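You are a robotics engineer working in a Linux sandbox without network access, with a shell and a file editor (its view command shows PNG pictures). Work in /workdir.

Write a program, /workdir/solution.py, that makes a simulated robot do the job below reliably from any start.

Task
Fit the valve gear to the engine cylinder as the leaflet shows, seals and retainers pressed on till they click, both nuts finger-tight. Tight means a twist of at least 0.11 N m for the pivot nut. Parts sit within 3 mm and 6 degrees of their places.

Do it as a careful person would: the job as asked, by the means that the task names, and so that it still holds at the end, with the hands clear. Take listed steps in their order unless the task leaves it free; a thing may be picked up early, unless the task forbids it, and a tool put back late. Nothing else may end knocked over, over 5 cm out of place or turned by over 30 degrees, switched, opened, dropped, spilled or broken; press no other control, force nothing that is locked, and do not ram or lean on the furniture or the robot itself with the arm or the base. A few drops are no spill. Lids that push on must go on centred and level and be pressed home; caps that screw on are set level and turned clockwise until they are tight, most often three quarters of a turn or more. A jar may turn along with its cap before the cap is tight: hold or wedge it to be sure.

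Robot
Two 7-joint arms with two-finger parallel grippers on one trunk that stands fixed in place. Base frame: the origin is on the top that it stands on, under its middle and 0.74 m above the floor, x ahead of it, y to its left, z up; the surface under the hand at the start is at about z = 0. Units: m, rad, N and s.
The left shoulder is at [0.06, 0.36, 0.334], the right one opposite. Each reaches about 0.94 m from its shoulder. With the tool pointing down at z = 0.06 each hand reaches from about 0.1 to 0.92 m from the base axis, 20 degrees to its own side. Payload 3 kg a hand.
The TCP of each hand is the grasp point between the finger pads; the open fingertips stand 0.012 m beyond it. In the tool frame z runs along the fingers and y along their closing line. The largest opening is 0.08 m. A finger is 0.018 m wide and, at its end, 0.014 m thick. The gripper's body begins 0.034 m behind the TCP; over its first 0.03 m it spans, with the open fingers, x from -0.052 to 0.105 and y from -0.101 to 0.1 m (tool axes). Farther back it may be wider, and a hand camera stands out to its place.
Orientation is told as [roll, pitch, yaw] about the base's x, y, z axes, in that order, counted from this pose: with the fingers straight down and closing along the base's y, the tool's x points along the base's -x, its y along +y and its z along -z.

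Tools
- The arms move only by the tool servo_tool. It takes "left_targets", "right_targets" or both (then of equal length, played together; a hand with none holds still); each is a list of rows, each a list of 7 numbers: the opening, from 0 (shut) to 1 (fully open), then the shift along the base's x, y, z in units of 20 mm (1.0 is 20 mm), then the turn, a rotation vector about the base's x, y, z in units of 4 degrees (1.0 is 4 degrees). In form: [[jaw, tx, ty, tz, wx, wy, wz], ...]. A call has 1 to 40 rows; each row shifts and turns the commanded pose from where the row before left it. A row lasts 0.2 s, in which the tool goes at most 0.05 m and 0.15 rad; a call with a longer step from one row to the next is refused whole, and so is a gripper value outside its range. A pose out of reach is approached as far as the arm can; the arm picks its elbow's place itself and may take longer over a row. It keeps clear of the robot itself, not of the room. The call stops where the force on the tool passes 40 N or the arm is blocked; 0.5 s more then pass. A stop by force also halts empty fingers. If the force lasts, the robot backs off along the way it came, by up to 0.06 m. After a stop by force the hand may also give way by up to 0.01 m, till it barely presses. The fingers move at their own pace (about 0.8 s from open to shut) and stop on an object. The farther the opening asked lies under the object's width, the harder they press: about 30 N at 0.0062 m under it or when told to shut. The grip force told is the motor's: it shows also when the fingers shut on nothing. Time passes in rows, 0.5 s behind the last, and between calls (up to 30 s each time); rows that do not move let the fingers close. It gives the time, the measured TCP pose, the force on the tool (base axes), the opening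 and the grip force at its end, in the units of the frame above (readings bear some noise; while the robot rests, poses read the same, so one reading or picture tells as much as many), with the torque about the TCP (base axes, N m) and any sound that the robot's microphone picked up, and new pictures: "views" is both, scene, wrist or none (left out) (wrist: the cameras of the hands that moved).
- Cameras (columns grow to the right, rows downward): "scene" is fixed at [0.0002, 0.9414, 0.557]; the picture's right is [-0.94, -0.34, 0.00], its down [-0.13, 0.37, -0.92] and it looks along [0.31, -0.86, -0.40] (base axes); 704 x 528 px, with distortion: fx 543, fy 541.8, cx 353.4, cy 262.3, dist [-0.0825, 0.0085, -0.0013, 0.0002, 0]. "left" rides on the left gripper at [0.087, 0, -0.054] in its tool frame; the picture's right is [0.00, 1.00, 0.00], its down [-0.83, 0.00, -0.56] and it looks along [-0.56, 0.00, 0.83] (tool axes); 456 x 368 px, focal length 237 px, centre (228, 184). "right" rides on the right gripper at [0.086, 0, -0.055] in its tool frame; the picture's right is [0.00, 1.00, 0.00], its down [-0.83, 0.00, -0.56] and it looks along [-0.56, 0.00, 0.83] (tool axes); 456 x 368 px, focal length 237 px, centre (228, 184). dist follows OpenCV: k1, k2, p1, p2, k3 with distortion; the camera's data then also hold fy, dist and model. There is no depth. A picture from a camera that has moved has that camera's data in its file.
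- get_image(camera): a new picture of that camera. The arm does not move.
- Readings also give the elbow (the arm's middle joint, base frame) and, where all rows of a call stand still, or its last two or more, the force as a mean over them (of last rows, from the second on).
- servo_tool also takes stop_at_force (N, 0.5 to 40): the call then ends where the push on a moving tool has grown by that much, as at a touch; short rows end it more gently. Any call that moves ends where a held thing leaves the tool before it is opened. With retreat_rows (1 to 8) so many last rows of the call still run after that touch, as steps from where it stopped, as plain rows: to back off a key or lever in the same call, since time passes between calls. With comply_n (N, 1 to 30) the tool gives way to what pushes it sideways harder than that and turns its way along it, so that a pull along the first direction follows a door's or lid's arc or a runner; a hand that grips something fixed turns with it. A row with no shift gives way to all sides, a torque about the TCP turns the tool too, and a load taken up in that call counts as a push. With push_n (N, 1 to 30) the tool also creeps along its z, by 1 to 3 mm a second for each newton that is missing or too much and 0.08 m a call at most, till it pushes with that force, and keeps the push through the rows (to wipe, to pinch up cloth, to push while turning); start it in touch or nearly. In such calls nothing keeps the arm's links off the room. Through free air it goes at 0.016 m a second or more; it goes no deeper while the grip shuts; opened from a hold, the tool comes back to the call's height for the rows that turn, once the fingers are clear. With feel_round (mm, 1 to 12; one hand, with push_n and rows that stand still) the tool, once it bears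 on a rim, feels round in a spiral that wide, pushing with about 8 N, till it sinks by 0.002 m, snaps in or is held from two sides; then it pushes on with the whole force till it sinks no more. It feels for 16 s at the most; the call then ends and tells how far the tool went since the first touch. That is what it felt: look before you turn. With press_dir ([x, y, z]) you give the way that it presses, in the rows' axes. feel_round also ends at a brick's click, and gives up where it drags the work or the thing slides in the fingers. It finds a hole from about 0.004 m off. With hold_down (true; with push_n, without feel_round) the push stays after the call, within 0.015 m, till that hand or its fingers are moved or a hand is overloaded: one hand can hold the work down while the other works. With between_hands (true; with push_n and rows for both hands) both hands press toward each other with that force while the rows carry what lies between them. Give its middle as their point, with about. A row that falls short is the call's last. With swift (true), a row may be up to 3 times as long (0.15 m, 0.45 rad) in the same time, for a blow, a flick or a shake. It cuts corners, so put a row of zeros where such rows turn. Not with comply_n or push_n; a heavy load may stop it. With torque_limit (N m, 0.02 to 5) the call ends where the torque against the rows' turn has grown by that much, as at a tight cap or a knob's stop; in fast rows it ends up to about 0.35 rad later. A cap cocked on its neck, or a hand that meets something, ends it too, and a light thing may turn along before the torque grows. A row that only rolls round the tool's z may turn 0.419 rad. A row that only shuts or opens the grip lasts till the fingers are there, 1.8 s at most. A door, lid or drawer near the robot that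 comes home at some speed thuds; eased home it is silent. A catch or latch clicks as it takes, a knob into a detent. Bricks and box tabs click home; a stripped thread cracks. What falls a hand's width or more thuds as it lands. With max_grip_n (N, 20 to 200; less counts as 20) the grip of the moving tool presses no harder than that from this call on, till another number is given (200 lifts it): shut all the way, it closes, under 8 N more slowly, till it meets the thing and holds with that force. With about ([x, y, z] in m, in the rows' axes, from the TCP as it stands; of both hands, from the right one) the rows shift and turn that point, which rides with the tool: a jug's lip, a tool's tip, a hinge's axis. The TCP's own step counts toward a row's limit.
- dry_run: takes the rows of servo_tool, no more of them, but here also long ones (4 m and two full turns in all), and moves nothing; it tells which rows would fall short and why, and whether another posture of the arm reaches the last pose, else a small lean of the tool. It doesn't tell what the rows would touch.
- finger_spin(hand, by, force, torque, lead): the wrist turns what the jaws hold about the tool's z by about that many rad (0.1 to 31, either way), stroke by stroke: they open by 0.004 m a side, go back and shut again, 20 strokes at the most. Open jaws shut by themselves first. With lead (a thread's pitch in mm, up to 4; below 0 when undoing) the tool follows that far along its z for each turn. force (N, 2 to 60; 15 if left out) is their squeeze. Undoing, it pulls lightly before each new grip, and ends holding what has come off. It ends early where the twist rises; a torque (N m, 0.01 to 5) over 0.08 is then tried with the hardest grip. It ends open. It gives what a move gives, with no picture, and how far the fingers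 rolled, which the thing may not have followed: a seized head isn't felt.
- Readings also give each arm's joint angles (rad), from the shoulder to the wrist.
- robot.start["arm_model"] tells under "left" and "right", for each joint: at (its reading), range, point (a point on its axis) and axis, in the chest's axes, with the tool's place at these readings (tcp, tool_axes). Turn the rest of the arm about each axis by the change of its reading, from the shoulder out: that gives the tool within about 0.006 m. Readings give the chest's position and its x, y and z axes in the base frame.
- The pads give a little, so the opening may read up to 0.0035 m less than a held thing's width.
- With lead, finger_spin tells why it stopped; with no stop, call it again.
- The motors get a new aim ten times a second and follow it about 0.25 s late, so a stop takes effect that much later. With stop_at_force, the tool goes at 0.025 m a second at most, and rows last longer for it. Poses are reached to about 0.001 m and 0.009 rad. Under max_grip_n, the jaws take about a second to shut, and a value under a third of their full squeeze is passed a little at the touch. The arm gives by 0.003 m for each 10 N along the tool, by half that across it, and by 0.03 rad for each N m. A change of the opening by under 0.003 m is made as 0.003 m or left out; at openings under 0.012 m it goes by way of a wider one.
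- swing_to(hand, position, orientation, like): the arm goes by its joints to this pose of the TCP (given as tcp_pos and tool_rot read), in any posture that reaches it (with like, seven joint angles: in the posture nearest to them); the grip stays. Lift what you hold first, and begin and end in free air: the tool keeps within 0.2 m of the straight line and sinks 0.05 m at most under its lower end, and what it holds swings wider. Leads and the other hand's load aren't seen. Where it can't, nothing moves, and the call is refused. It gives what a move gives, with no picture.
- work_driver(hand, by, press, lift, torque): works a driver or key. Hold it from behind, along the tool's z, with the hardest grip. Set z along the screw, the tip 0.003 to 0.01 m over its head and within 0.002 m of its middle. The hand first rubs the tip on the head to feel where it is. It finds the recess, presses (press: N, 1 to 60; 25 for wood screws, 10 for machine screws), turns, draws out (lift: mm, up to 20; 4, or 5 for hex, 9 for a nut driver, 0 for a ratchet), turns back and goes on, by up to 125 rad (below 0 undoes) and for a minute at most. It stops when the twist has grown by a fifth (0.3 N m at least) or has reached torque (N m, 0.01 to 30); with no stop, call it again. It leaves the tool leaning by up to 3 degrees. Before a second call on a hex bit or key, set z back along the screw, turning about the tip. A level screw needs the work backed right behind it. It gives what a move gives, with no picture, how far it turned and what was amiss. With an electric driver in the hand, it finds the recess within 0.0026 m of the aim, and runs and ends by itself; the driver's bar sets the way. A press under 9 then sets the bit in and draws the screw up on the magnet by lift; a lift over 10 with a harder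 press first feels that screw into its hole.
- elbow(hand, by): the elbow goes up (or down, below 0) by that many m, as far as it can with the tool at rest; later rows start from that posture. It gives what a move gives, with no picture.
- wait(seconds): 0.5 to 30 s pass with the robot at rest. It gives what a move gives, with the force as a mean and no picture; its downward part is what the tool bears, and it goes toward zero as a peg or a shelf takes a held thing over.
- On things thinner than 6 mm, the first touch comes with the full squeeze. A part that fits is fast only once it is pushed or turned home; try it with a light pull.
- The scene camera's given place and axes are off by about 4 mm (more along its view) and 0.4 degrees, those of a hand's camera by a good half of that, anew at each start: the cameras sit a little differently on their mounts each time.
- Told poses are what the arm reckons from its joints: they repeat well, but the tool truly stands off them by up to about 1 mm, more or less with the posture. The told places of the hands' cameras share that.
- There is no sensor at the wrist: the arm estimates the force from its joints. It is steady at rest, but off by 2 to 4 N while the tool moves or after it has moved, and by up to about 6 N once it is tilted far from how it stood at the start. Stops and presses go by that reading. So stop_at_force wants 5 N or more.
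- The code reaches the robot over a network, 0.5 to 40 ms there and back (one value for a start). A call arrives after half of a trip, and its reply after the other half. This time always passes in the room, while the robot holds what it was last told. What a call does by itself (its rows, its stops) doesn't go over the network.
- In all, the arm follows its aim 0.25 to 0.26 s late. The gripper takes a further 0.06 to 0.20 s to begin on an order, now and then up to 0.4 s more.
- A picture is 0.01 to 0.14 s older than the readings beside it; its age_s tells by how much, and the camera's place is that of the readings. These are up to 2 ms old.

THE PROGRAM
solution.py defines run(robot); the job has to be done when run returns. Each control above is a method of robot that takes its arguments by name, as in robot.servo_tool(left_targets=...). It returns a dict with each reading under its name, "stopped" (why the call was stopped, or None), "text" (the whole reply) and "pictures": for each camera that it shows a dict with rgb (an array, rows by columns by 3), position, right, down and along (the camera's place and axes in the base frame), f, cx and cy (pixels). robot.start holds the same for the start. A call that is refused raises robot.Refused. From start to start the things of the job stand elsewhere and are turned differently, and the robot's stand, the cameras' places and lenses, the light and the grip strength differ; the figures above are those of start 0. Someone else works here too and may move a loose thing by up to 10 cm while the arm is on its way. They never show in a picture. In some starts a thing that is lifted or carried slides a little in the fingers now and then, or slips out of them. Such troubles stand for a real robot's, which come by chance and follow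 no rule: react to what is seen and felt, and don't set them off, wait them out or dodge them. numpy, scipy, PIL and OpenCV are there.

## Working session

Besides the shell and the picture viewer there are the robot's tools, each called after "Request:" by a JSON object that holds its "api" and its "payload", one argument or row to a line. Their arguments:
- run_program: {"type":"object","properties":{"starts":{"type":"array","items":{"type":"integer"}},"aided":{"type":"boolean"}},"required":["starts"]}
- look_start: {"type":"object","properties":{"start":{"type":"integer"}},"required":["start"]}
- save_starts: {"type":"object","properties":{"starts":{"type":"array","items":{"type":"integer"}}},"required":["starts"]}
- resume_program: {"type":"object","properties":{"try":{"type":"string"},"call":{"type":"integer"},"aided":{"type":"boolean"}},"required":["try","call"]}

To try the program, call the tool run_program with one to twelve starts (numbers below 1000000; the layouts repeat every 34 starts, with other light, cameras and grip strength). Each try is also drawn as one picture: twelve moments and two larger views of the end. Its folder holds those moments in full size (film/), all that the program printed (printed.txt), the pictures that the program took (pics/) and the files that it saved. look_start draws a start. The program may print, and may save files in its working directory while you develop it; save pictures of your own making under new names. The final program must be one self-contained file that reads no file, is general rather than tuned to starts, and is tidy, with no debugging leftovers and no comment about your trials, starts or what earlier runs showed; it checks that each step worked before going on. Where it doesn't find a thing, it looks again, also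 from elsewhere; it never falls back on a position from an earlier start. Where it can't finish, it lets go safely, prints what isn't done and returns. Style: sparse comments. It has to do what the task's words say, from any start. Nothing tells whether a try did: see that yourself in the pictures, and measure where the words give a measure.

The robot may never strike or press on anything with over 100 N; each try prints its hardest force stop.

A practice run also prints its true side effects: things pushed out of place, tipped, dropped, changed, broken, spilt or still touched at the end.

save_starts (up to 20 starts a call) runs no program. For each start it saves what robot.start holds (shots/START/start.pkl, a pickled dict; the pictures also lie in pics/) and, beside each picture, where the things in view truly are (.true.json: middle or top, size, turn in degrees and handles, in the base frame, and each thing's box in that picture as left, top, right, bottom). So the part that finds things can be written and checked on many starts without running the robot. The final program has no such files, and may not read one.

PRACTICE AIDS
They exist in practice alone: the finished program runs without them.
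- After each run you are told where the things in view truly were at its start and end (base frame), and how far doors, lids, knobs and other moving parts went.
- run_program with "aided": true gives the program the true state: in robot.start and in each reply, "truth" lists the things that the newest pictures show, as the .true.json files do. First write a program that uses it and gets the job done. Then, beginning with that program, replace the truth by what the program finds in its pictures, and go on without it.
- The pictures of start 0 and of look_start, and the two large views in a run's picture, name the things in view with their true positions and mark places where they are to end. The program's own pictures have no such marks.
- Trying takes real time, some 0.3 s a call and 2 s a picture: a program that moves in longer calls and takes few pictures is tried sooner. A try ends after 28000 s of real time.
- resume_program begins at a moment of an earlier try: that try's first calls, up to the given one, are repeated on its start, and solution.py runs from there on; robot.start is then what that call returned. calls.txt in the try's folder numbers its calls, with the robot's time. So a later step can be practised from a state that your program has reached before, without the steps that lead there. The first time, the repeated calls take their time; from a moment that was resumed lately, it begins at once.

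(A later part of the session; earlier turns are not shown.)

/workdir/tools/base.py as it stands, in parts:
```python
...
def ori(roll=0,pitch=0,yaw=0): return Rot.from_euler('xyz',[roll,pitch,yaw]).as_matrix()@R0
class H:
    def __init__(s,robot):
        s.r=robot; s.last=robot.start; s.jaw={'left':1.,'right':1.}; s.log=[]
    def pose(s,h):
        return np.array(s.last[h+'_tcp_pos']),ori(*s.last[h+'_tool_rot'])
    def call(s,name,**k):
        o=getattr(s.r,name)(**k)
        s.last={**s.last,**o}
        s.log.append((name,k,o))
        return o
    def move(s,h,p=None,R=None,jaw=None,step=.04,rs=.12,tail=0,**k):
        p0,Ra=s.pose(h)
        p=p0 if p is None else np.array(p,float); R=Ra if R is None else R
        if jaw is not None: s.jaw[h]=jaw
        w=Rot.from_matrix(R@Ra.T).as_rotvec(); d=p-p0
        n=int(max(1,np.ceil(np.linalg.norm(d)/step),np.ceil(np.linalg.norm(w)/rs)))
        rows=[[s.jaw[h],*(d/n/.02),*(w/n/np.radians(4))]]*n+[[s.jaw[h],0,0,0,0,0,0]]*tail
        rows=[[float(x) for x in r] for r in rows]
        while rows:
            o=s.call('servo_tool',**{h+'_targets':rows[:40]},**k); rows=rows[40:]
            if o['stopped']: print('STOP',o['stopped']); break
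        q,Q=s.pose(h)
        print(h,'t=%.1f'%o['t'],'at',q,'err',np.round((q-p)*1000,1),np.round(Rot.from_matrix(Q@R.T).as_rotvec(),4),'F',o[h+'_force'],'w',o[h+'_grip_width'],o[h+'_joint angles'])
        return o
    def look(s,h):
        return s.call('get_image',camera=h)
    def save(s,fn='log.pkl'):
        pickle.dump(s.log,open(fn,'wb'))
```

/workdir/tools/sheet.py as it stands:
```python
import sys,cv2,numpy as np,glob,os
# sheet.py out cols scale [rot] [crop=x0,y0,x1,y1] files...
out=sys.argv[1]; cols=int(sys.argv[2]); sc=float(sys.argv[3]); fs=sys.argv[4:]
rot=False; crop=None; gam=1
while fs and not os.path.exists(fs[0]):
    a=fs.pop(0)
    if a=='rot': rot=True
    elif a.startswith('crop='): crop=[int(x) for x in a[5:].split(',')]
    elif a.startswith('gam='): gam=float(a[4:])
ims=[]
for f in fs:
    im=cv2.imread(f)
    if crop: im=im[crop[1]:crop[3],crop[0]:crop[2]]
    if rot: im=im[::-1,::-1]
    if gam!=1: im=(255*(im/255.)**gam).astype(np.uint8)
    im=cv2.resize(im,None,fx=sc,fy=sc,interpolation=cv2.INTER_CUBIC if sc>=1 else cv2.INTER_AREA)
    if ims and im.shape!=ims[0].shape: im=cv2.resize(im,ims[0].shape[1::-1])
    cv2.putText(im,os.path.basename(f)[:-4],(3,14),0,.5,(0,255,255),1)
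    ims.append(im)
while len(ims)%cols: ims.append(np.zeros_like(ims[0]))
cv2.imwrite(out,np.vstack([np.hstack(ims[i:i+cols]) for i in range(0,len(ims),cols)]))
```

View /workdir/v/a.png

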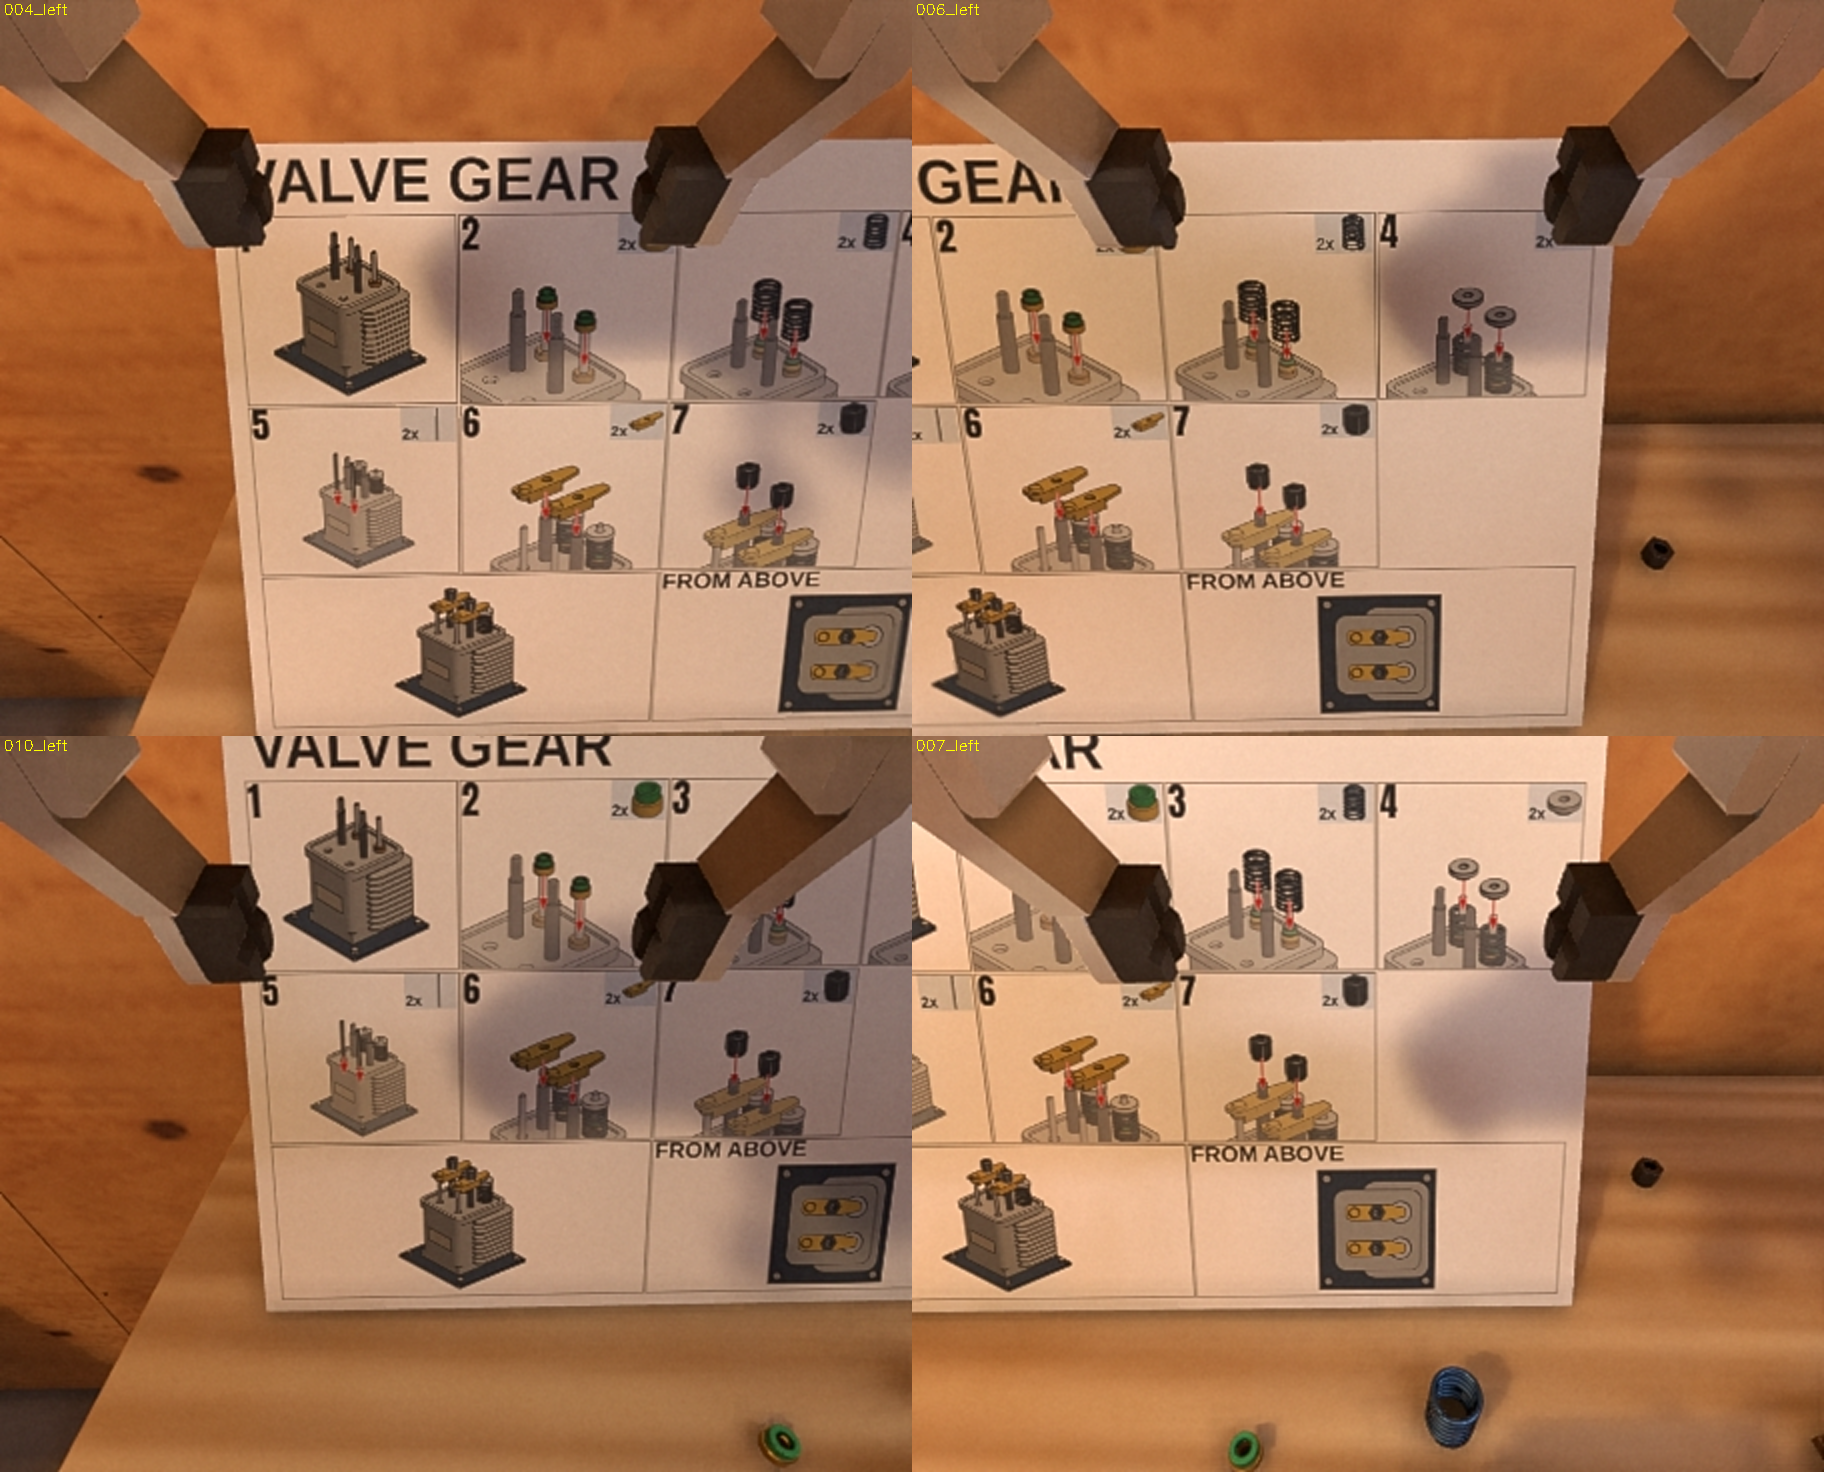

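View /workdir/v/b.png

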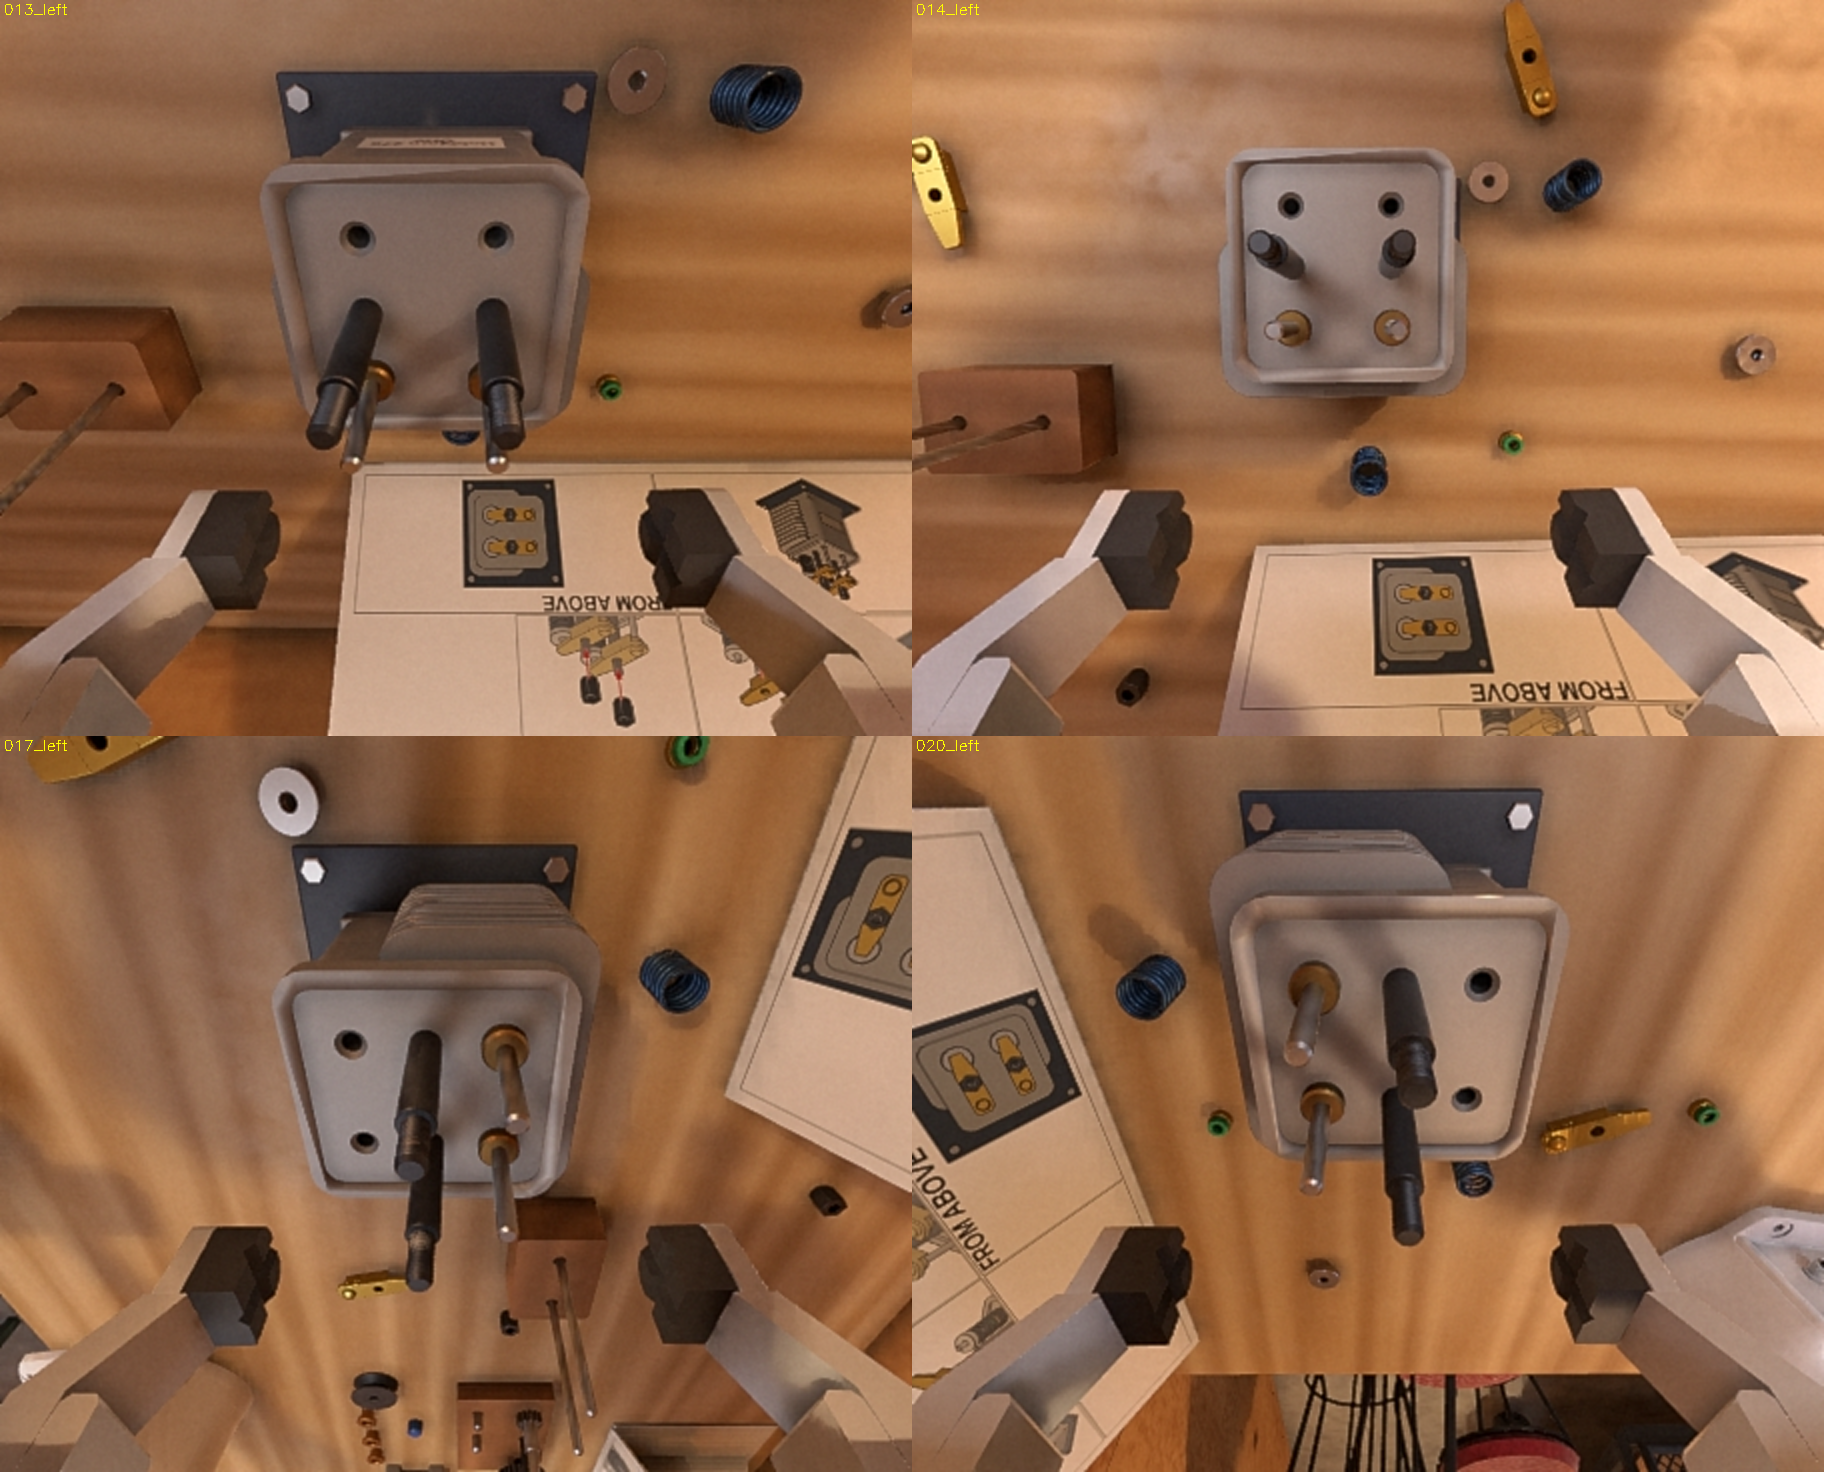

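```bash
cd /workdir; cat > tools/ba0.py <<'E'
import json,numpy as np
from scipy.optimize import least_squares
from scipy.spatial.transform import Rotation as Rot
P='runs/004_start0/pics/'
obs={'013':((0,0),dict(hR=(358,237),hL=(495,236),sR=(323,433),sL=(509,432),vR=(352,461),vL=(497,461),bR=(298,98),bL=(574,98))),
'014':((912,0),dict(hR=(1291,206),hL=(1390,205),sR=(1262,244),sL=(1404,241),vR=(1273,330),vL=(1397,329),gR=(1292,327),gL=(1392,326))),
'017':((0,736),dict(hL=(350,1043),hR=(365,1142),sL=(410,1165),sR=(419,1277),vL=(517,1124),vR=(508,1234),gL=(505,1049),bL=(313,870),cL=(556,870))),
'020':((912,736),dict(hR=(1482,984),hL=(1465,1098),sR=(1418,1091),sL=(1409,1232),vR=(1298,1053),vL=(1311,1185),gR=(1314,988),bR=(1521,816),cR=(1261,816)))}
names=['hR','hL','sR','sL','vR','vL','gR','gL','bR','bL']
def res(x):
    r=[]
    for k,(o,pts) in obs.items():
        c=json.load(open(P+k+'_left.json')); R=np.array([c['right'],c['down'],c['along']]).T
        p=np.array(c['position'])+R@x[:3]; R=R@Rot.from_rotvec(x[3:6]).as_matrix()
        for n,uv in pts.items():
            if n not in names: continue
            X=x[6+3*names.index(n):][:3]; q=R.T@(X-p)
            r+=list(c['f']*q[:2]/q[2]+[c['cx'],c['cy']]-(np.array(uv)-o)/2)
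    return np.r_[r,x[:3]/.003*.5,x[3:6]/.005*.5]
s=least_squares(res,np.r_[np.zeros(6),np.tile([.35,.09,.1],len(names))])
print(np.round(s.fun,1)); print(s.x[:6])
for i,n in enumerate(names): print(n,np.round(s.x[6+3*i:][:3]*1000,1))
E
python3 tools/ba0.py
```

```text
[-0.3  0.3 -0.   0.4  0.3 -0.2 -0.4  0.3 -0.7  0.8 -0.7  0.7 -0.2 -0.2
  0.1 -0.1 -0.1 -0.3  0.4 -0.1 -0.2 -0.3 -0.3  0.3  0.4 -0.1  0.3 -0.1
 -0.1  0.4  0.1  0.4  0.5 -0.1 -0.1 -0.4 -0.1 -0.6  0.2  0.2 -0.  -0.6
 -0.3 -0.8 -0.3  0.   0.1  0.1 -0.   0.   0.9 -0.3 -0.1 -0.1  0.4  0.3
  0.2 -0.1  0.4 -0.   0.3  0.  -0.2  0.2 -0.1  0.6  0.3 -0.3  0.2  0.2]
[-0.00086908  0.00357676  0.00200854 -0.00319354  0.00232319  0.00178536]
hR [314.5  59.  105.2]
hL [314.3 100.5 104.8]
sR [339.3  59.1 165. ]
sL [338.9 100.9 165.1]
vR [365.  59. 149.]
vL [364.8 100.3 148.8]
gR [365.   58.9 108.6]
gL [364.8 100.8 109.5]
bR [284.9  20.4  12.7]
bL [284.7 139.   11.8]
```

```bash
cd /workdir; cat > /tmp/body.py <<'E'
def run(robot):
    h=H(robot)
    h.move('right',[.35,-.35,.35])
    h.move('left',[.35,.10,.22],ori(0,0,0))
    def row(d,w=(0,0,0),n=1,tail=0):
        p0,Ra=h.pose('left')
        o=h.call('servo_tool',left_targets=[[1,*[x/20/n for x in d],*[float(np.degrees(x))/4/n for x in w]]]*n+[[1,0,0,0,0,0,0]]*tail)
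        p,R=h.pose('left')
        print(d,w,'->',np.round((p-p0)*1000,1),np.round(Rot.from_matrix(R@Ra.T).as_rotvec(),3),'abs',np.round(p*1000,1),o['left_tool_rot'],o['left_force'],o['t'])
    for i in range(2): row((0,0,0))
    for i in range(5): row((.3,0,0))
    for i in range(5): row((-.3,0,0))
    for i in range(4): row((0,.3,0))
    for i in range(4): row((0,-.3,0))
    for i in range(4): row((0,0,-5))
    for i in range(2): row((0,0,10))
    for i in range(3): row((0,0,0),(0,.004,0))
    for i in range(3): row((0,0,0),(.004,0,0))
    # side views of the engine
    h.move('left',[.34,.16,.22],ori(0,0,-1.57))
    h.move('left',[.34,.155,.13],ori(0,0,-1.57)@Rot.from_rotvec([0,-.0,0]).as_matrix(),views='wrist') if 0 else None
    h.move('left',[.34,.10,.20],ori(0,0,-1.57)@Rot.from_rotvec([0,-.5,0]).as_matrix(),views='wrist')
    h.move('left',[.34,.14,.20],ori(0,0,-1.57)@Rot.from_rotvec([0,-.5,0]).as_matrix(),views='wrist')
    h.move('left',[.34,.14,.22],ori(0,0,0))
    h.move('left',[.387,.339,.22],ori(0,0,0),views='wrist')
    for z in (.10,.05,.03):
        h.move('left',[.387,.339,z],ori(0,0,0),views='wrist')
    h.move('left',[.387,.339,.015],ori(0,0,0),jaw=.5,views='wrist')
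    o=h.move('left',jaw=0,max_grip_n=25,views='wrist'); print(o['text'])
    h.move('left',[.387,.339,.10],views='wrist')
    h.move('left',[.387,.339,.0152])
    h.move('left',jaw=.6)
    h.move('left',[.387,.339,.1])
    h.move('left',[.387,.339,.2],jaw=0,views='wrist')
    h.save()
E
cat tools/base.py /tmp/body.py > solution.py
```

```text
(no output)
```

Request:
{"api": "run_program", "payload": {
  "starts": [0]
}}

```text
start 0: the program ran to its end; ended at 52 s after 49 calls; force stops 0; side effects: none; picture: runs/005_start0/film.png
truly, at the start (base frame, m): valve spring middle [0.284, 0.213, 0.017], turned -29.0 degrees; push rod middle [0.42, -0.096, 0.071], turned -90.0 degrees; rocker arm middle [0.209, 0.189, 0.007], turned 110.0 degrees; valve spring middle [0.458, 0.091, 0.017], turned 137.0 degrees; push rod middle [0.42, -0.144, 0.071], turned -90.0 degrees; rocker arm middle [0.285, -0.171, 0.007], turned -77.0 degrees; spring retainer middle [0.387, 0.339, 0.005], turned 29.0 degrees; pivot nut middle [0.397, -0.223, 0.008], turned 70.0 degrees; valve stem seal middle [0.444, 0.185, 0.006], turned 10.0 degrees; spring retainer middle [0.279, 0.166, 0.005], turned 3.0 degrees; pivot nut middle [0.61, -0.07, 0.008], turned 98.0 degrees; leaflet middle [0.607, 0.227, 0.133], turned -89.0 degrees
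truly, at the end (base frame, m): valve spring middle [0.284, 0.213, 0.017], turned -29.0 degrees; push rod middle [0.42, -0.096, 0.071], turned -90.0 degrees; rocker arm middle [0.209, 0.189, 0.007], turned 110.0 degrees; valve spring middle [0.458, 0.091, 0.017], turned 137.0 degrees; push rod middle [0.42, -0.144, 0.071], turned -90.0 degrees; rocker arm middle [0.285, -0.171, 0.007], turned -77.0 degrees; spring retainer middle [0.388, 0.338, 0.005], turned 29.0 degrees; pivot nut middle [0.397, -0.223, 0.008], turned 70.0 degrees; valve stem seal middle [0.444, 0.185, 0.006], turned 10.0 degrees; spring retainer middle [0.279, 0.166, 0.005], turned 3.0 degrees; pivot nut middle [0.61, -0.07, 0.008], turned 98.0 degrees; leaflet middle [0.607, 0.227, 0.133], turned -89.0 degrees; input shaft middle [0.425, -0.375, 0.052], turned -90.0 degrees; dowel pin middle [0.372, -0.375, 0.023], turned -90.0 degrees; idler shaft middle [0.425, -0.435, 0.033], turned -90.0 degrees; dowel pin middle [0.372, -0.43, 0.023], turned -90.0 degrees
534, 0.316, 2.896, 0.23, 0.775, -0.108]
left t=41.7 at [0.3869 0.3386 0.1001] err [-0.1 -0.4  0.1] [-0.002 -0.002  0.007] F [0.9, -0.4, 1.1] w 0.08 [-0.291, -0.082, 0.391, 2.95, 0.122, 0.269, -0.014]
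left t=42.6 at [0.3875 0.339  0.0507] err [0.5 0.  0.7] [ 0.009 -0.002 -0.003] F [0.6, -0.7, 0.9] w 0.08 [-0.248, 0.159, 0.199, 2.899, -0.438, 0.094, 0.382]
left t=43.4 at [0.3868 0.3397 0.0298] err [-0.2  0.7 -0.2] [-0.002 -0.006 -0.003] F [1.1, 0.1, 0.1] w 0.08 [-0.113, 0.255, 0.033, 2.871, -0.548, 0.012, 0.464]
left t=44.6 at [0.3867 0.3389 0.0147] err [-0.3 -0.1 -0.3] [-0.003  0.004 -0.004] F [2.4, 0.6, -0.2] w 0.04 [-0.049, 0.321, -0.031, 2.847, -0.565, -0.026, 0.482]
left t=46.0 at [0.3867 0.3389 0.0146] err [ 0.   0.  -0.1] [ 0.    -0.001  0.009] F [0.3, -2.0, -0.4] w 0.0242 [-0.047, 0.321, -0.033, 2.847, -0.56, -0.026, 0.487]
t: 46.0
left_tcp_pos: [0.3867, 0.3389, 0.0146]
left_tool_rot: [-0.003, 0.003, 0.005]
left_force: [0.3, -2.0, -0.4]
left_mean force: [0.57, -1.51, -0.37]
left_wrist_torque: [0.1, -0.12, -0.04]
left_grip_width: 0.0242
left_gripper_force: 23.0
left_joint angles: [-0.047, 0.321, -0.033, 2.847, -0.56, -0.026, 0.487]
left_elbow: [0.2381, 0.3711, 0.608]
right_tcp_pos: [0.3507, -0.3506, 0.3499]
right_tool_rot: [0.0, 0.0, 0.0]
right_force: [-0.9, 1.4, -0.6]
right_mean force: [-0.8, 1.41, -0.55]
right_wrist_torque: [-0.15, -0.09, 0.01]
right_grip_width: 0.08
right_gripper_force: 0.1
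right_joint angles: [0.302, -0.89, -0.232, 2.758, -0.188, 1.265, 0.211]
right_elbow: [-0.1199, -0.4362, 0.5948]
left joints allow a turn about the tool's z of: [4.712, -2.967]
chest position: [0.0002, -0.0, 0.334]
chest axes: [[1.0, 0.0, 0.0], [0.0, 1.0, 0.0], [0.0, 0.0, 1.0]]
left t=47.1 at [0.3866 0.3395 0.1006] err [-0.4  0.5  0.6] [0. 0. 0.] F [1.2, 0.2, -0.6] w 0.0242 [-0.499, -0.094, 0.621, 2.944, 0.213, 0.283, -0.079]
left t=48.3 at [0.388  0.3386 0.0152] err [ 1.  -0.4  0. ] [-0.002 -0.     0.   ] F [1.5, -2.8, -0.3] w 0.0242 [-0.157, 0.332, 0.023, 2.812, -0.817, 0.003, 0.684]
left t=49.4 at [0.3881 0.3384 0.0152] err [ 0.1 -0.2  0. ] [ 0.     0.    -0.002] F [2.1, -2.3, 0.7] w 0.0482 [-0.154, 0.33, 0.019, 2.812, -0.815, 0.003, 0.684]
left t=50.9 at [0.3864 0.3389 0.0999] err [-0.6 -0.1 -0.1] [ 0.    -0.002 -0.   ] F [2.3, -2.5, 0.6] w 0.0482 [-0.672, -0.105, 0.817, 2.943, 0.291, 0.283, -0.134]
left t=52.0 at [0.3866 0.3386 0.2007] err [-0.4 -0.4  0.7] [-0.004  0.001  0.002] F [1.6, -1.6, 0.8] w 0.0162 [-0.443, -0.529, 0.592, 2.902, 0.443, 0.744, -0.25]
```

```bash
cd /workdir; d=$(ls -d runs/*|tail -1); cat $d/printed.txt | cut -c1-170; ls $d/pics/*.png
```

```text
right t=3.5 at [ 0.3508 -0.3506  0.3496] err [ 0.8 -0.6 -0.4] [0.    0.002 0.   ] F [-1.0, 2.1, -0.5] w 0.08 [0.304, -0.888, -0.232, 2.758, -0.188, 1.265, 0.211]
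left t=6.6 at [0.3497 0.0997 0.2206] err [-0.3 -0.3  0.6] [ 0.001 -0.002  0.   ] F [0.9, -1.2, -0.9] w 0.08 [0.117, -0.37, 0.648, 2.709, 0.319, 0.759, 0.496]
(0, 0, 0) (0, 0, 0) -> [0.2 0.1 0.1] [-0.001  0.002 -0.   ] abs [349.9  99.8 220.7] [0.0, 0.0, 0.0] [0.9, -1.4, -1.0] 7.3
(0, 0, 0) (0, 0, 0) -> [0. 0. 0.] [0. 0. 0.] abs [349.9  99.8 220.7] [0.0, 0.0, 0.0] [0.9, -1.3, -1.0] 8.0
(0.3, 0, 0) (0, 0, 0) -> [1.  0.4 0. ] [0. 0. 0.] abs [350.9 100.2 220.7] [0.0, 0.0, 0.0] [0.7, -1.5, 0.8] 8.7
(0.3, 0, 0) (0, 0, 0) -> [-0.1  0.  -0.1] [0. 0. 0.] abs [350.8 100.2 220.6] [0.0, 0.0, 0.0] [0.7, -1.5, 0.8] 9.5
(0.3, 0, 0) (0, 0, 0) -> [0. 0. 0.] [0. 0. 0.] abs [350.8 100.2 220.6] [0.0, 0.0, 0.0] [0.8, -1.6, 0.7] 10.2
(0.3, 0, 0) (0, 0, 0) -> [ 1.1 -0.6 -0.1] [0. 0. 0.] abs [351.9  99.6 220.5] [0.0, 0.0, 0.0] [0.3, -1.1, -0.5] 10.9
(0.3, 0, 0) (0, 0, 0) -> [-0.1  0.1  0.1] [0. 0. 0.] abs [351.8  99.7 220.6] [0.0, 0.0, 0.0] [0.4, -0.9, -0.5] 11.6
(-0.3, 0, 0) (0, 0, 0) -> [ 0.  -0.1  0. ] [0. 0. 0.] abs [351.8  99.6 220.6] [0.0, 0.0, 0.0] [0.7, -1.1, -0.5] 12.4
(-0.3, 0, 0) (0, 0, 0) -> [ 0.   0.1 -0.1] [0. 0. 0.] abs [351.8  99.7 220.5] [0.0, 0.0, 0.0] [1.1, -0.3, -0.4] 13.1
(-0.3, 0, 0) (0, 0, 0) -> [ 0.  -0.1  0.1] [0. 0. 0.] abs [351.8  99.6 220.6] [0.0, 0.0, 0.0] [1.1, -0.3, -0.2] 13.8
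(-0.3, 0, 0) (0, 0, 0) -> [-1.3 -0.2  0.4] [0. 0. 0.] abs [350.5  99.4 221. ] [0.0, 0.0, 0.0] [0.9, -1.6, 0.0] 14.5
(-0.3, 0, 0) (0, 0, 0) -> [0.1 0.1 0. ] [0. 0. 0.] abs [350.6  99.5 221. ] [0.0, 0.0, 0.0] [1.0, -1.5, 0.0] 15.3
(0, 0.3, 0) (0, 0, 0) -> [-0.3  0.9 -0.2] [0. 0. 0.] abs [350.3 100.4 220.8] [0.0, 0.0, 0.0] [1.5, -2.2, 0.3] 16.0
(0, 0.3, 0) (0, 0, 0) -> [0.1 0.  0. ] [0. 0. 0.] abs [350.4 100.4 220.8] [0.0, 0.0, 0.0] [1.3, -2.0, 0.3] 16.7
(0, 0.3, 0) (0, 0, 0) -> [0. 0. 0.] [0. 0. 0.] abs [350.4 100.4 220.8] [0.0, 0.0, 0.0] [1.2, -2.2, 0.1] 17.4
(0, 0.3, 0) (0, 0, 0) -> [-0.3  0.6 -0.3] [0. 0. 0.] abs [350.1 101.  220.5] [0.0, 0.0, 0.0] [0.8, -1.9, 0.9] 18.2
(0, -0.3, 0) (0, 0, 0) -> [0.1 0.1 0. ] [0. 0. 0.] abs [350.2 101.1 220.5] [0.0, 0.0, 0.0] [0.7, -1.8, 0.8] 18.9
(0, -0.3, 0) (0, 0, 0) -> [0. 0. 0.] [0. 0. 0.] abs [350.2 101.1 220.5] [0.0, 0.0, 0.0] [0.6, -1.6, 0.8] 19.6
(0, -0.3, 0) (0, 0, 0) -> [ 0.4 -1.2  0. ] [0. 0. 0.] abs [350.6  99.9 220.5] [0.0, 0.0, 0.0] [1.3, -1.1, -0.4] 20.3
(0, -0.3, 0) (0, 0, 0) -> [-0.1  0.   0. ] [0. 0. 0.] abs [350.5  99.9 220.5] [0.0, 0.0, 0.0] [1.2, -1.2, -0.6] 21.1
(0, 0, -5) (0, 0, 0) -> [ 0.2 -0.1 -5.3] [0. 0. 0.] abs [350.7  99.8 215.2] [0.0, 0.0, 0.0] [0.8, 1.0, -1.3] 21.8
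(0, 0, -5) (0, 0, 0) -> [ 0.1  0.1 -4.6] [0. 0. 0.] abs [350.8  99.9 210.6] [0.0, 0.0, 0.0] [2.7, -1.1, 0.5] 22.5
(0, 0, -5) (0, 0, 0) -> [-0.2 -0.2 -5. ] [0. 0. 0.] abs [350.6  99.7 205.6] [0.0, 0.0, 0.0] [0.0, -0.5, 0.2] 23.2
(0, 0, -5) (0, 0, 0) -> [ 0.2 -0.2 -5.2] [0. 0. 0.] abs [350.8  99.5 200.4] [0.0, 0.0, 0.0] [1.1, -0.7, -0.2] 23.9
(0, 0, 10) (0, 0, 0) -> [-0.2  0.5 10.3] [-0.002 -0.002 -0.   ] abs [350.6 100.  210.7] [-0.002, -0.002, 0.0] [2.5, -0.7, 0.0] 24.7
(0, 0, 10) (0, 0, 0) -> [-0.4  0.1  9.8] [0.002 0.002 0.   ] abs [350.2 100.1 220.5] [0.0, 0.0, 0.0] [0.5, -2.0, 0.2] 25.4
(0, 0, 0) (0, 0.004, 0) -> [ 0.1  0.  -0.1] [0. 0. 0.] abs [350.3 100.1 220.4] [0.0, 0.0, 0.0] [0.6, -2.1, 0.2] 26.1
(0, 0, 0) (0, 0.004, 0) -> [ 0.   0.  -0.1] [-0.003  0.009  0.   ] abs [350.3 100.1 220.3] [-0.003, 0.009, 0.0] [0.8, 0.1, 0.3] 26.8
(0, 0, 0) (0, 0.004, 0) -> [0.1 0.  0. ] [-0.    -0.002  0.   ] abs [350.4 100.1 220.3] [-0.003, 0.007, 0.0] [0.9, 0.4, 0.0] 27.6
(0, 0, 0) (0.004, 0, 0) -> [0.1 0.1 0. ] [ 0.008  0.004 -0.   ] abs [350.5 100.2 220.3] [0.005, 0.011, 0.0] [2.2, 0.7, -0.3] 28.3
(0, 0, 0) (0.004, 0, 0) -> [-0.1 -0.1  0. ] [0. 0. 0.] abs [350.4 100.1 220.3] [0.005, 0.011, 0.0] [2.2, 0.6, -0.2] 29.0
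(0, 0, 0) (0.004, 0, 0) -> [ 0.2 -0.1  0. ] [ 0.009  0.001 -0.   ] abs [350.6 100.  220.3] [0.014, 0.012, 0.0] [1.6, -2.3, -0.3] 29.7
left t=33.1 at [0.3386 0.1602 0.2199] err [-1.4  0.2 -0.1] [ 0.     0.002 -0.004] F [0.5, -0.3, 0.2] w 0.08 [0.386, -0.469, 0.262, 2.852, 0.175, 0.756, -1.08]
left t=34.6 at [0.3403 0.0998 0.2005] err [ 0.3 -0.2  0.5] [ 0.002  -0.0018  0.003 ] F [1.8, -1.9, -2.1] w 0.08 [0.81, -0.335, -0.082, 2.882, 0.96, 0.414, -1.698]
left t=35.5 at [0.3401 0.1402 0.1997] err [ 0.1  0.2 -0.3] [-0.003   0.0061  0.0006] F [1.7, -1.7, -2.8] w 0.08 [0.733, -0.419, -0.133, 2.948, 0.881, 0.469, -1.733]
left t=38.9 at [0.3409 0.1401 0.2209] err [0.9 0.1 0.9] [0.004 0.002 0.002] F [1.8, -2.2, 0.9] w 0.08 [0.054, -0.499, 0.665, 2.796, 0.421, 0.801, 0.354]
left t=40.6 at [0.3865 0.3393 0.2193] err [-0.5  0.3 -0.7] [-0.002  0.004 -0.006] F [1.5, -1.0, 0.7] w 0.08 [-0.211, -0.534, 0.316, 2.896, 0.23, 0.775, -0.108]
left t=41.7 at [0.3869 0.3386 0.1001] err [-0.1 -0.4  0.1] [-0.002 -0.002  0.007] F [0.9, -0.4, 1.1] w 0.08 [-0.291, -0.082, 0.391, 2.95, 0.122, 0.269, -0.014]
left t=42.6 at [0.3875 0.339  0.0507] err [0.5 0.  0.7] [ 0.009 -0.002 -0.003] F [0.6, -0.7, 0.9] w 0.08 [-0.248, 0.159, 0.199, 2.899, -0.438, 0.094, 0.382]
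left t=43.4 at [0.3868 0.3397 0.0298] err [-0.2  0.7 -0.2] [-0.002 -0.006 -0.003] F [1.1, 0.1, 0.1] w 0.08 [-0.113, 0.255, 0.033, 2.871, -0.548, 0.012, 0.464]
left t=44.6 at [0.3867 0.3389 0.0147] err [-0.3 -0.1 -0.3] [-0.003  0.004 -0.004] F [2.4, 0.6, -0.2] w 0.04 [-0.049, 0.321, -0.031, 2.847, -0.565, -0.026, 0.482]
left t=46.0 at [0.3867 0.3389 0.0146] err [ 0.   0.  -0.1] [ 0.    -0.001  0.009] F [0.3, -2.0, -0.4] w 0.0242 [-0.047, 0.321, -0.033, 2.847, -0.56, -0.026, 0.487]
t: 46.0
left_tcp_pos: [0.3867, 0.3389, 0.0146]
left_tool_rot: [-0.003, 0.003, 0.005]
left_force: [0.3, -2.0, -0.4]
left_mean force: [0.57, -1.51, -0.37]
left_wrist_torque: [0.1, -0.12, -0.04]
left_grip_width: 0.0242
left_gripper_force: 23.0
left_joint angles: [-0.047, 0.321, -0.033, 2.847, -0.56, -0.026, 0.487]
left_elbow: [0.2381, 0.3711, 0.608]
right_tcp_pos: [0.3507, -0.3506, 0.3499]
right_tool_rot: [0.0, 0.0, 0.0]
right_force: [-0.9, 1.4, -0.6]
right_mean force: [-0.8, 1.41, -0.55]
right_wrist_torque: [-0.15, -0.09, 0.01]
right_grip_width: 0.08
right_gripper_force: 0.1
right_joint angles: [0.302, -0.89, -0.232, 2.758, -0.188, 1.265, 0.211]
right_elbow: [-0.1199, -0.4362, 0.5948]
left joints allow a turn about the tool's z of: [4.712, -2.967]
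chest position: [0.0002, -0.0, 0.334]
chest axes: [[1.0, 0.0, 0.0], [0.0, 1.0, 0.0], [0.0, 0.0, 1.0]]
left t=47.1 at [0.3866 0.3395 0.1006] err [-0.4  0.5  0.6] [0. 0. 0.] F [1.2, 0.2, -0.6] w 0.0242 [-0.499, -0.094, 0.621, 2.944, 0.213, 0.283, -0.079]
left t=48.3 at [0.388  0.3386 0.0152] err [ 1.  -0.4  0. ] [-0.002 -0.     0.   ] F [1.5, -2.8, -0.3] w 0.0242 [-0.157, 0.332, 0.023, 2.812, -0.817, 0.003, 0.684]
left t=49.4 at [0.3881 0.3384 0.0152] err [ 0.1 -0.2  0. ] [ 0.     0.    -0.002] F [2.1, -2.3, 0.7] w 0.0482 [-0.154, 0.33, 0.019, 2.812, -0.815, 0.003, 0.684]
left t=50.9 at [0.3864 0.3389 0.0999] err [-0.6 -0.1 -0.1] [ 0.    -0.002 -0.   ] F [2.3, -2.5, 0.6] w 0.0482 [-0.672, -0.105, 0.817, 2.943, 0.291, 0.283, -0.134]
left t=52.0 at [0.3866 0.3386 0.2007] err [-0.4 -0.4  0.7] [-0.004  0.001  0.002] F [1.6, -1.6, 0.8] w 0.0162 [-0.443, -0.529, 0.592, 2.902, 0.443, 0.744, -0.25]
runs/005_start0/pics/000_left.png
runs/005_start0/pics/000_right.png
runs/005_start0/pics/000_scene.png
runs/005_start0/pics/042_left.png
runs/005_start0/pics/043_left.png
runs/005_start0/pics/046_left.png
runs/005_start0/pics/047_left.png
runs/005_start0/pics/048_left.png
runs/005_start0/pics/049_left.png
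runs/005_start0/pics/050_left.png
runs/005_start0/pics/052_left.png
runs/005_start0/pics/053_left.png
runs/005_start0/pics/058_left.png
```

```bash
cd /workdir; p=runs/005_start0/pics; python3 tools/sheet.py v/a.png 3 1.3 $p/042_left.png $p/047_left.png $p/048_left.png $p/050_left.png $p/053_left.png $p/058_left.png
```

```text
(no output)
```

View /workdir/v/a.png

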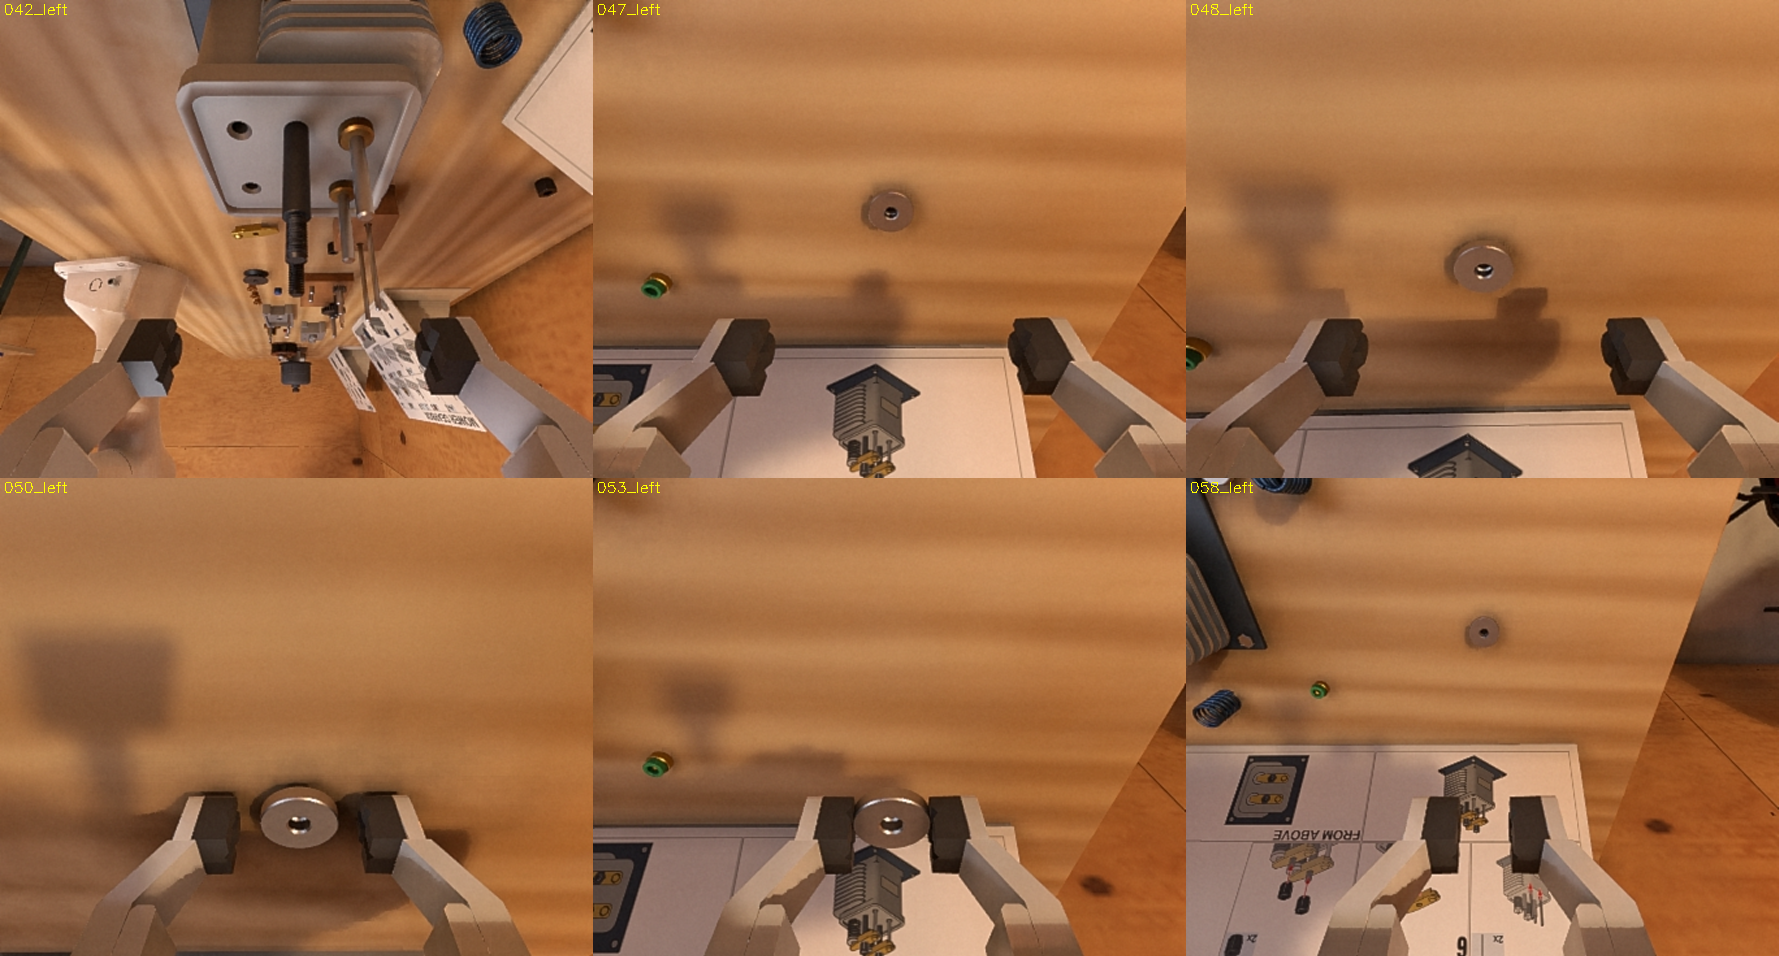

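```bash
cd /workdir; python3 - <<'E'
s=open('tools/base.py').read()
s=s.replace("s.log=[]\n","s.log=[]; s.cmd={h:s.pose(h) for h in ('left','right')}; s.quiet=False\n")
s=s.replace("p0,Ra=s.pose(h)\n        p=p0","p0,Ra=s.cmd[h]\n        p=p0")
s=s.replace("""        q,Q=s.pose(h)
        print(h,""","""        q,Q=s.pose(h)
        s.cmd[h]=(q,Q) if o['stopped'] or 'push_n' in k else (p,R)
        if not s.quiet or o['stopped']: print(h,""")
s=s.replace(",o[h+'_joint angles'])",",*[l for l in o['text'].split('\\n') if 'sound' in l or 'click' in l])")
open('tools/base.py','w').write(s)
E
cat > /tmp/body.py <<'E'
def run(robot):
    h=H(robot); h.quiet=True
    h.move('right',[.42,-.15,.38])
    h.move('left',[.42,.17,.30],ori(0,0,0),jaw=.3)
    h.move('right',[.42,-.10,.40],ori(0,0,1.57)@Rot.from_rotvec([0,-.9,0]).as_matrix(),views='wrist')
    h.move('left',[.42,.17,.30],ori(0,0,1.57)); h.look('right')
    h.move('left',[.42,.17,.30],ori(0,0,0))
    h.move('left',[.42,.17,.30],ori(0,0,-1.57)); h.look('right')
    h.move('left',[.42,.17,.30],ori(0,0,0))
    h.move('right',[.35,-.35,.35],ori(0,0,0))
    h.move('left',[.22,.07,.25])
    for z in (.14,.122,.115,.07,.06,.04,.025):
        h.move('left',[.22,.059,z],jaw=.6)
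        o=h.move('left',[.33 if z>.1 else .28,.059,z],stop_at_force=6,step=.004)
        if z==.06: print(o['text'][:200])
        h.move('left',[.22,.059,z])
    h.move('left',[.22,.07,.25])
    h.save()
E
cat tools/base.py /tmp/body.py > solution.py; cat > tools/last.sh <<'E'
ls -d /workdir/runs/* | tail -${1:-1} | head -1
E
chmod +x tools/last.sh
```

```text
(no output)
```

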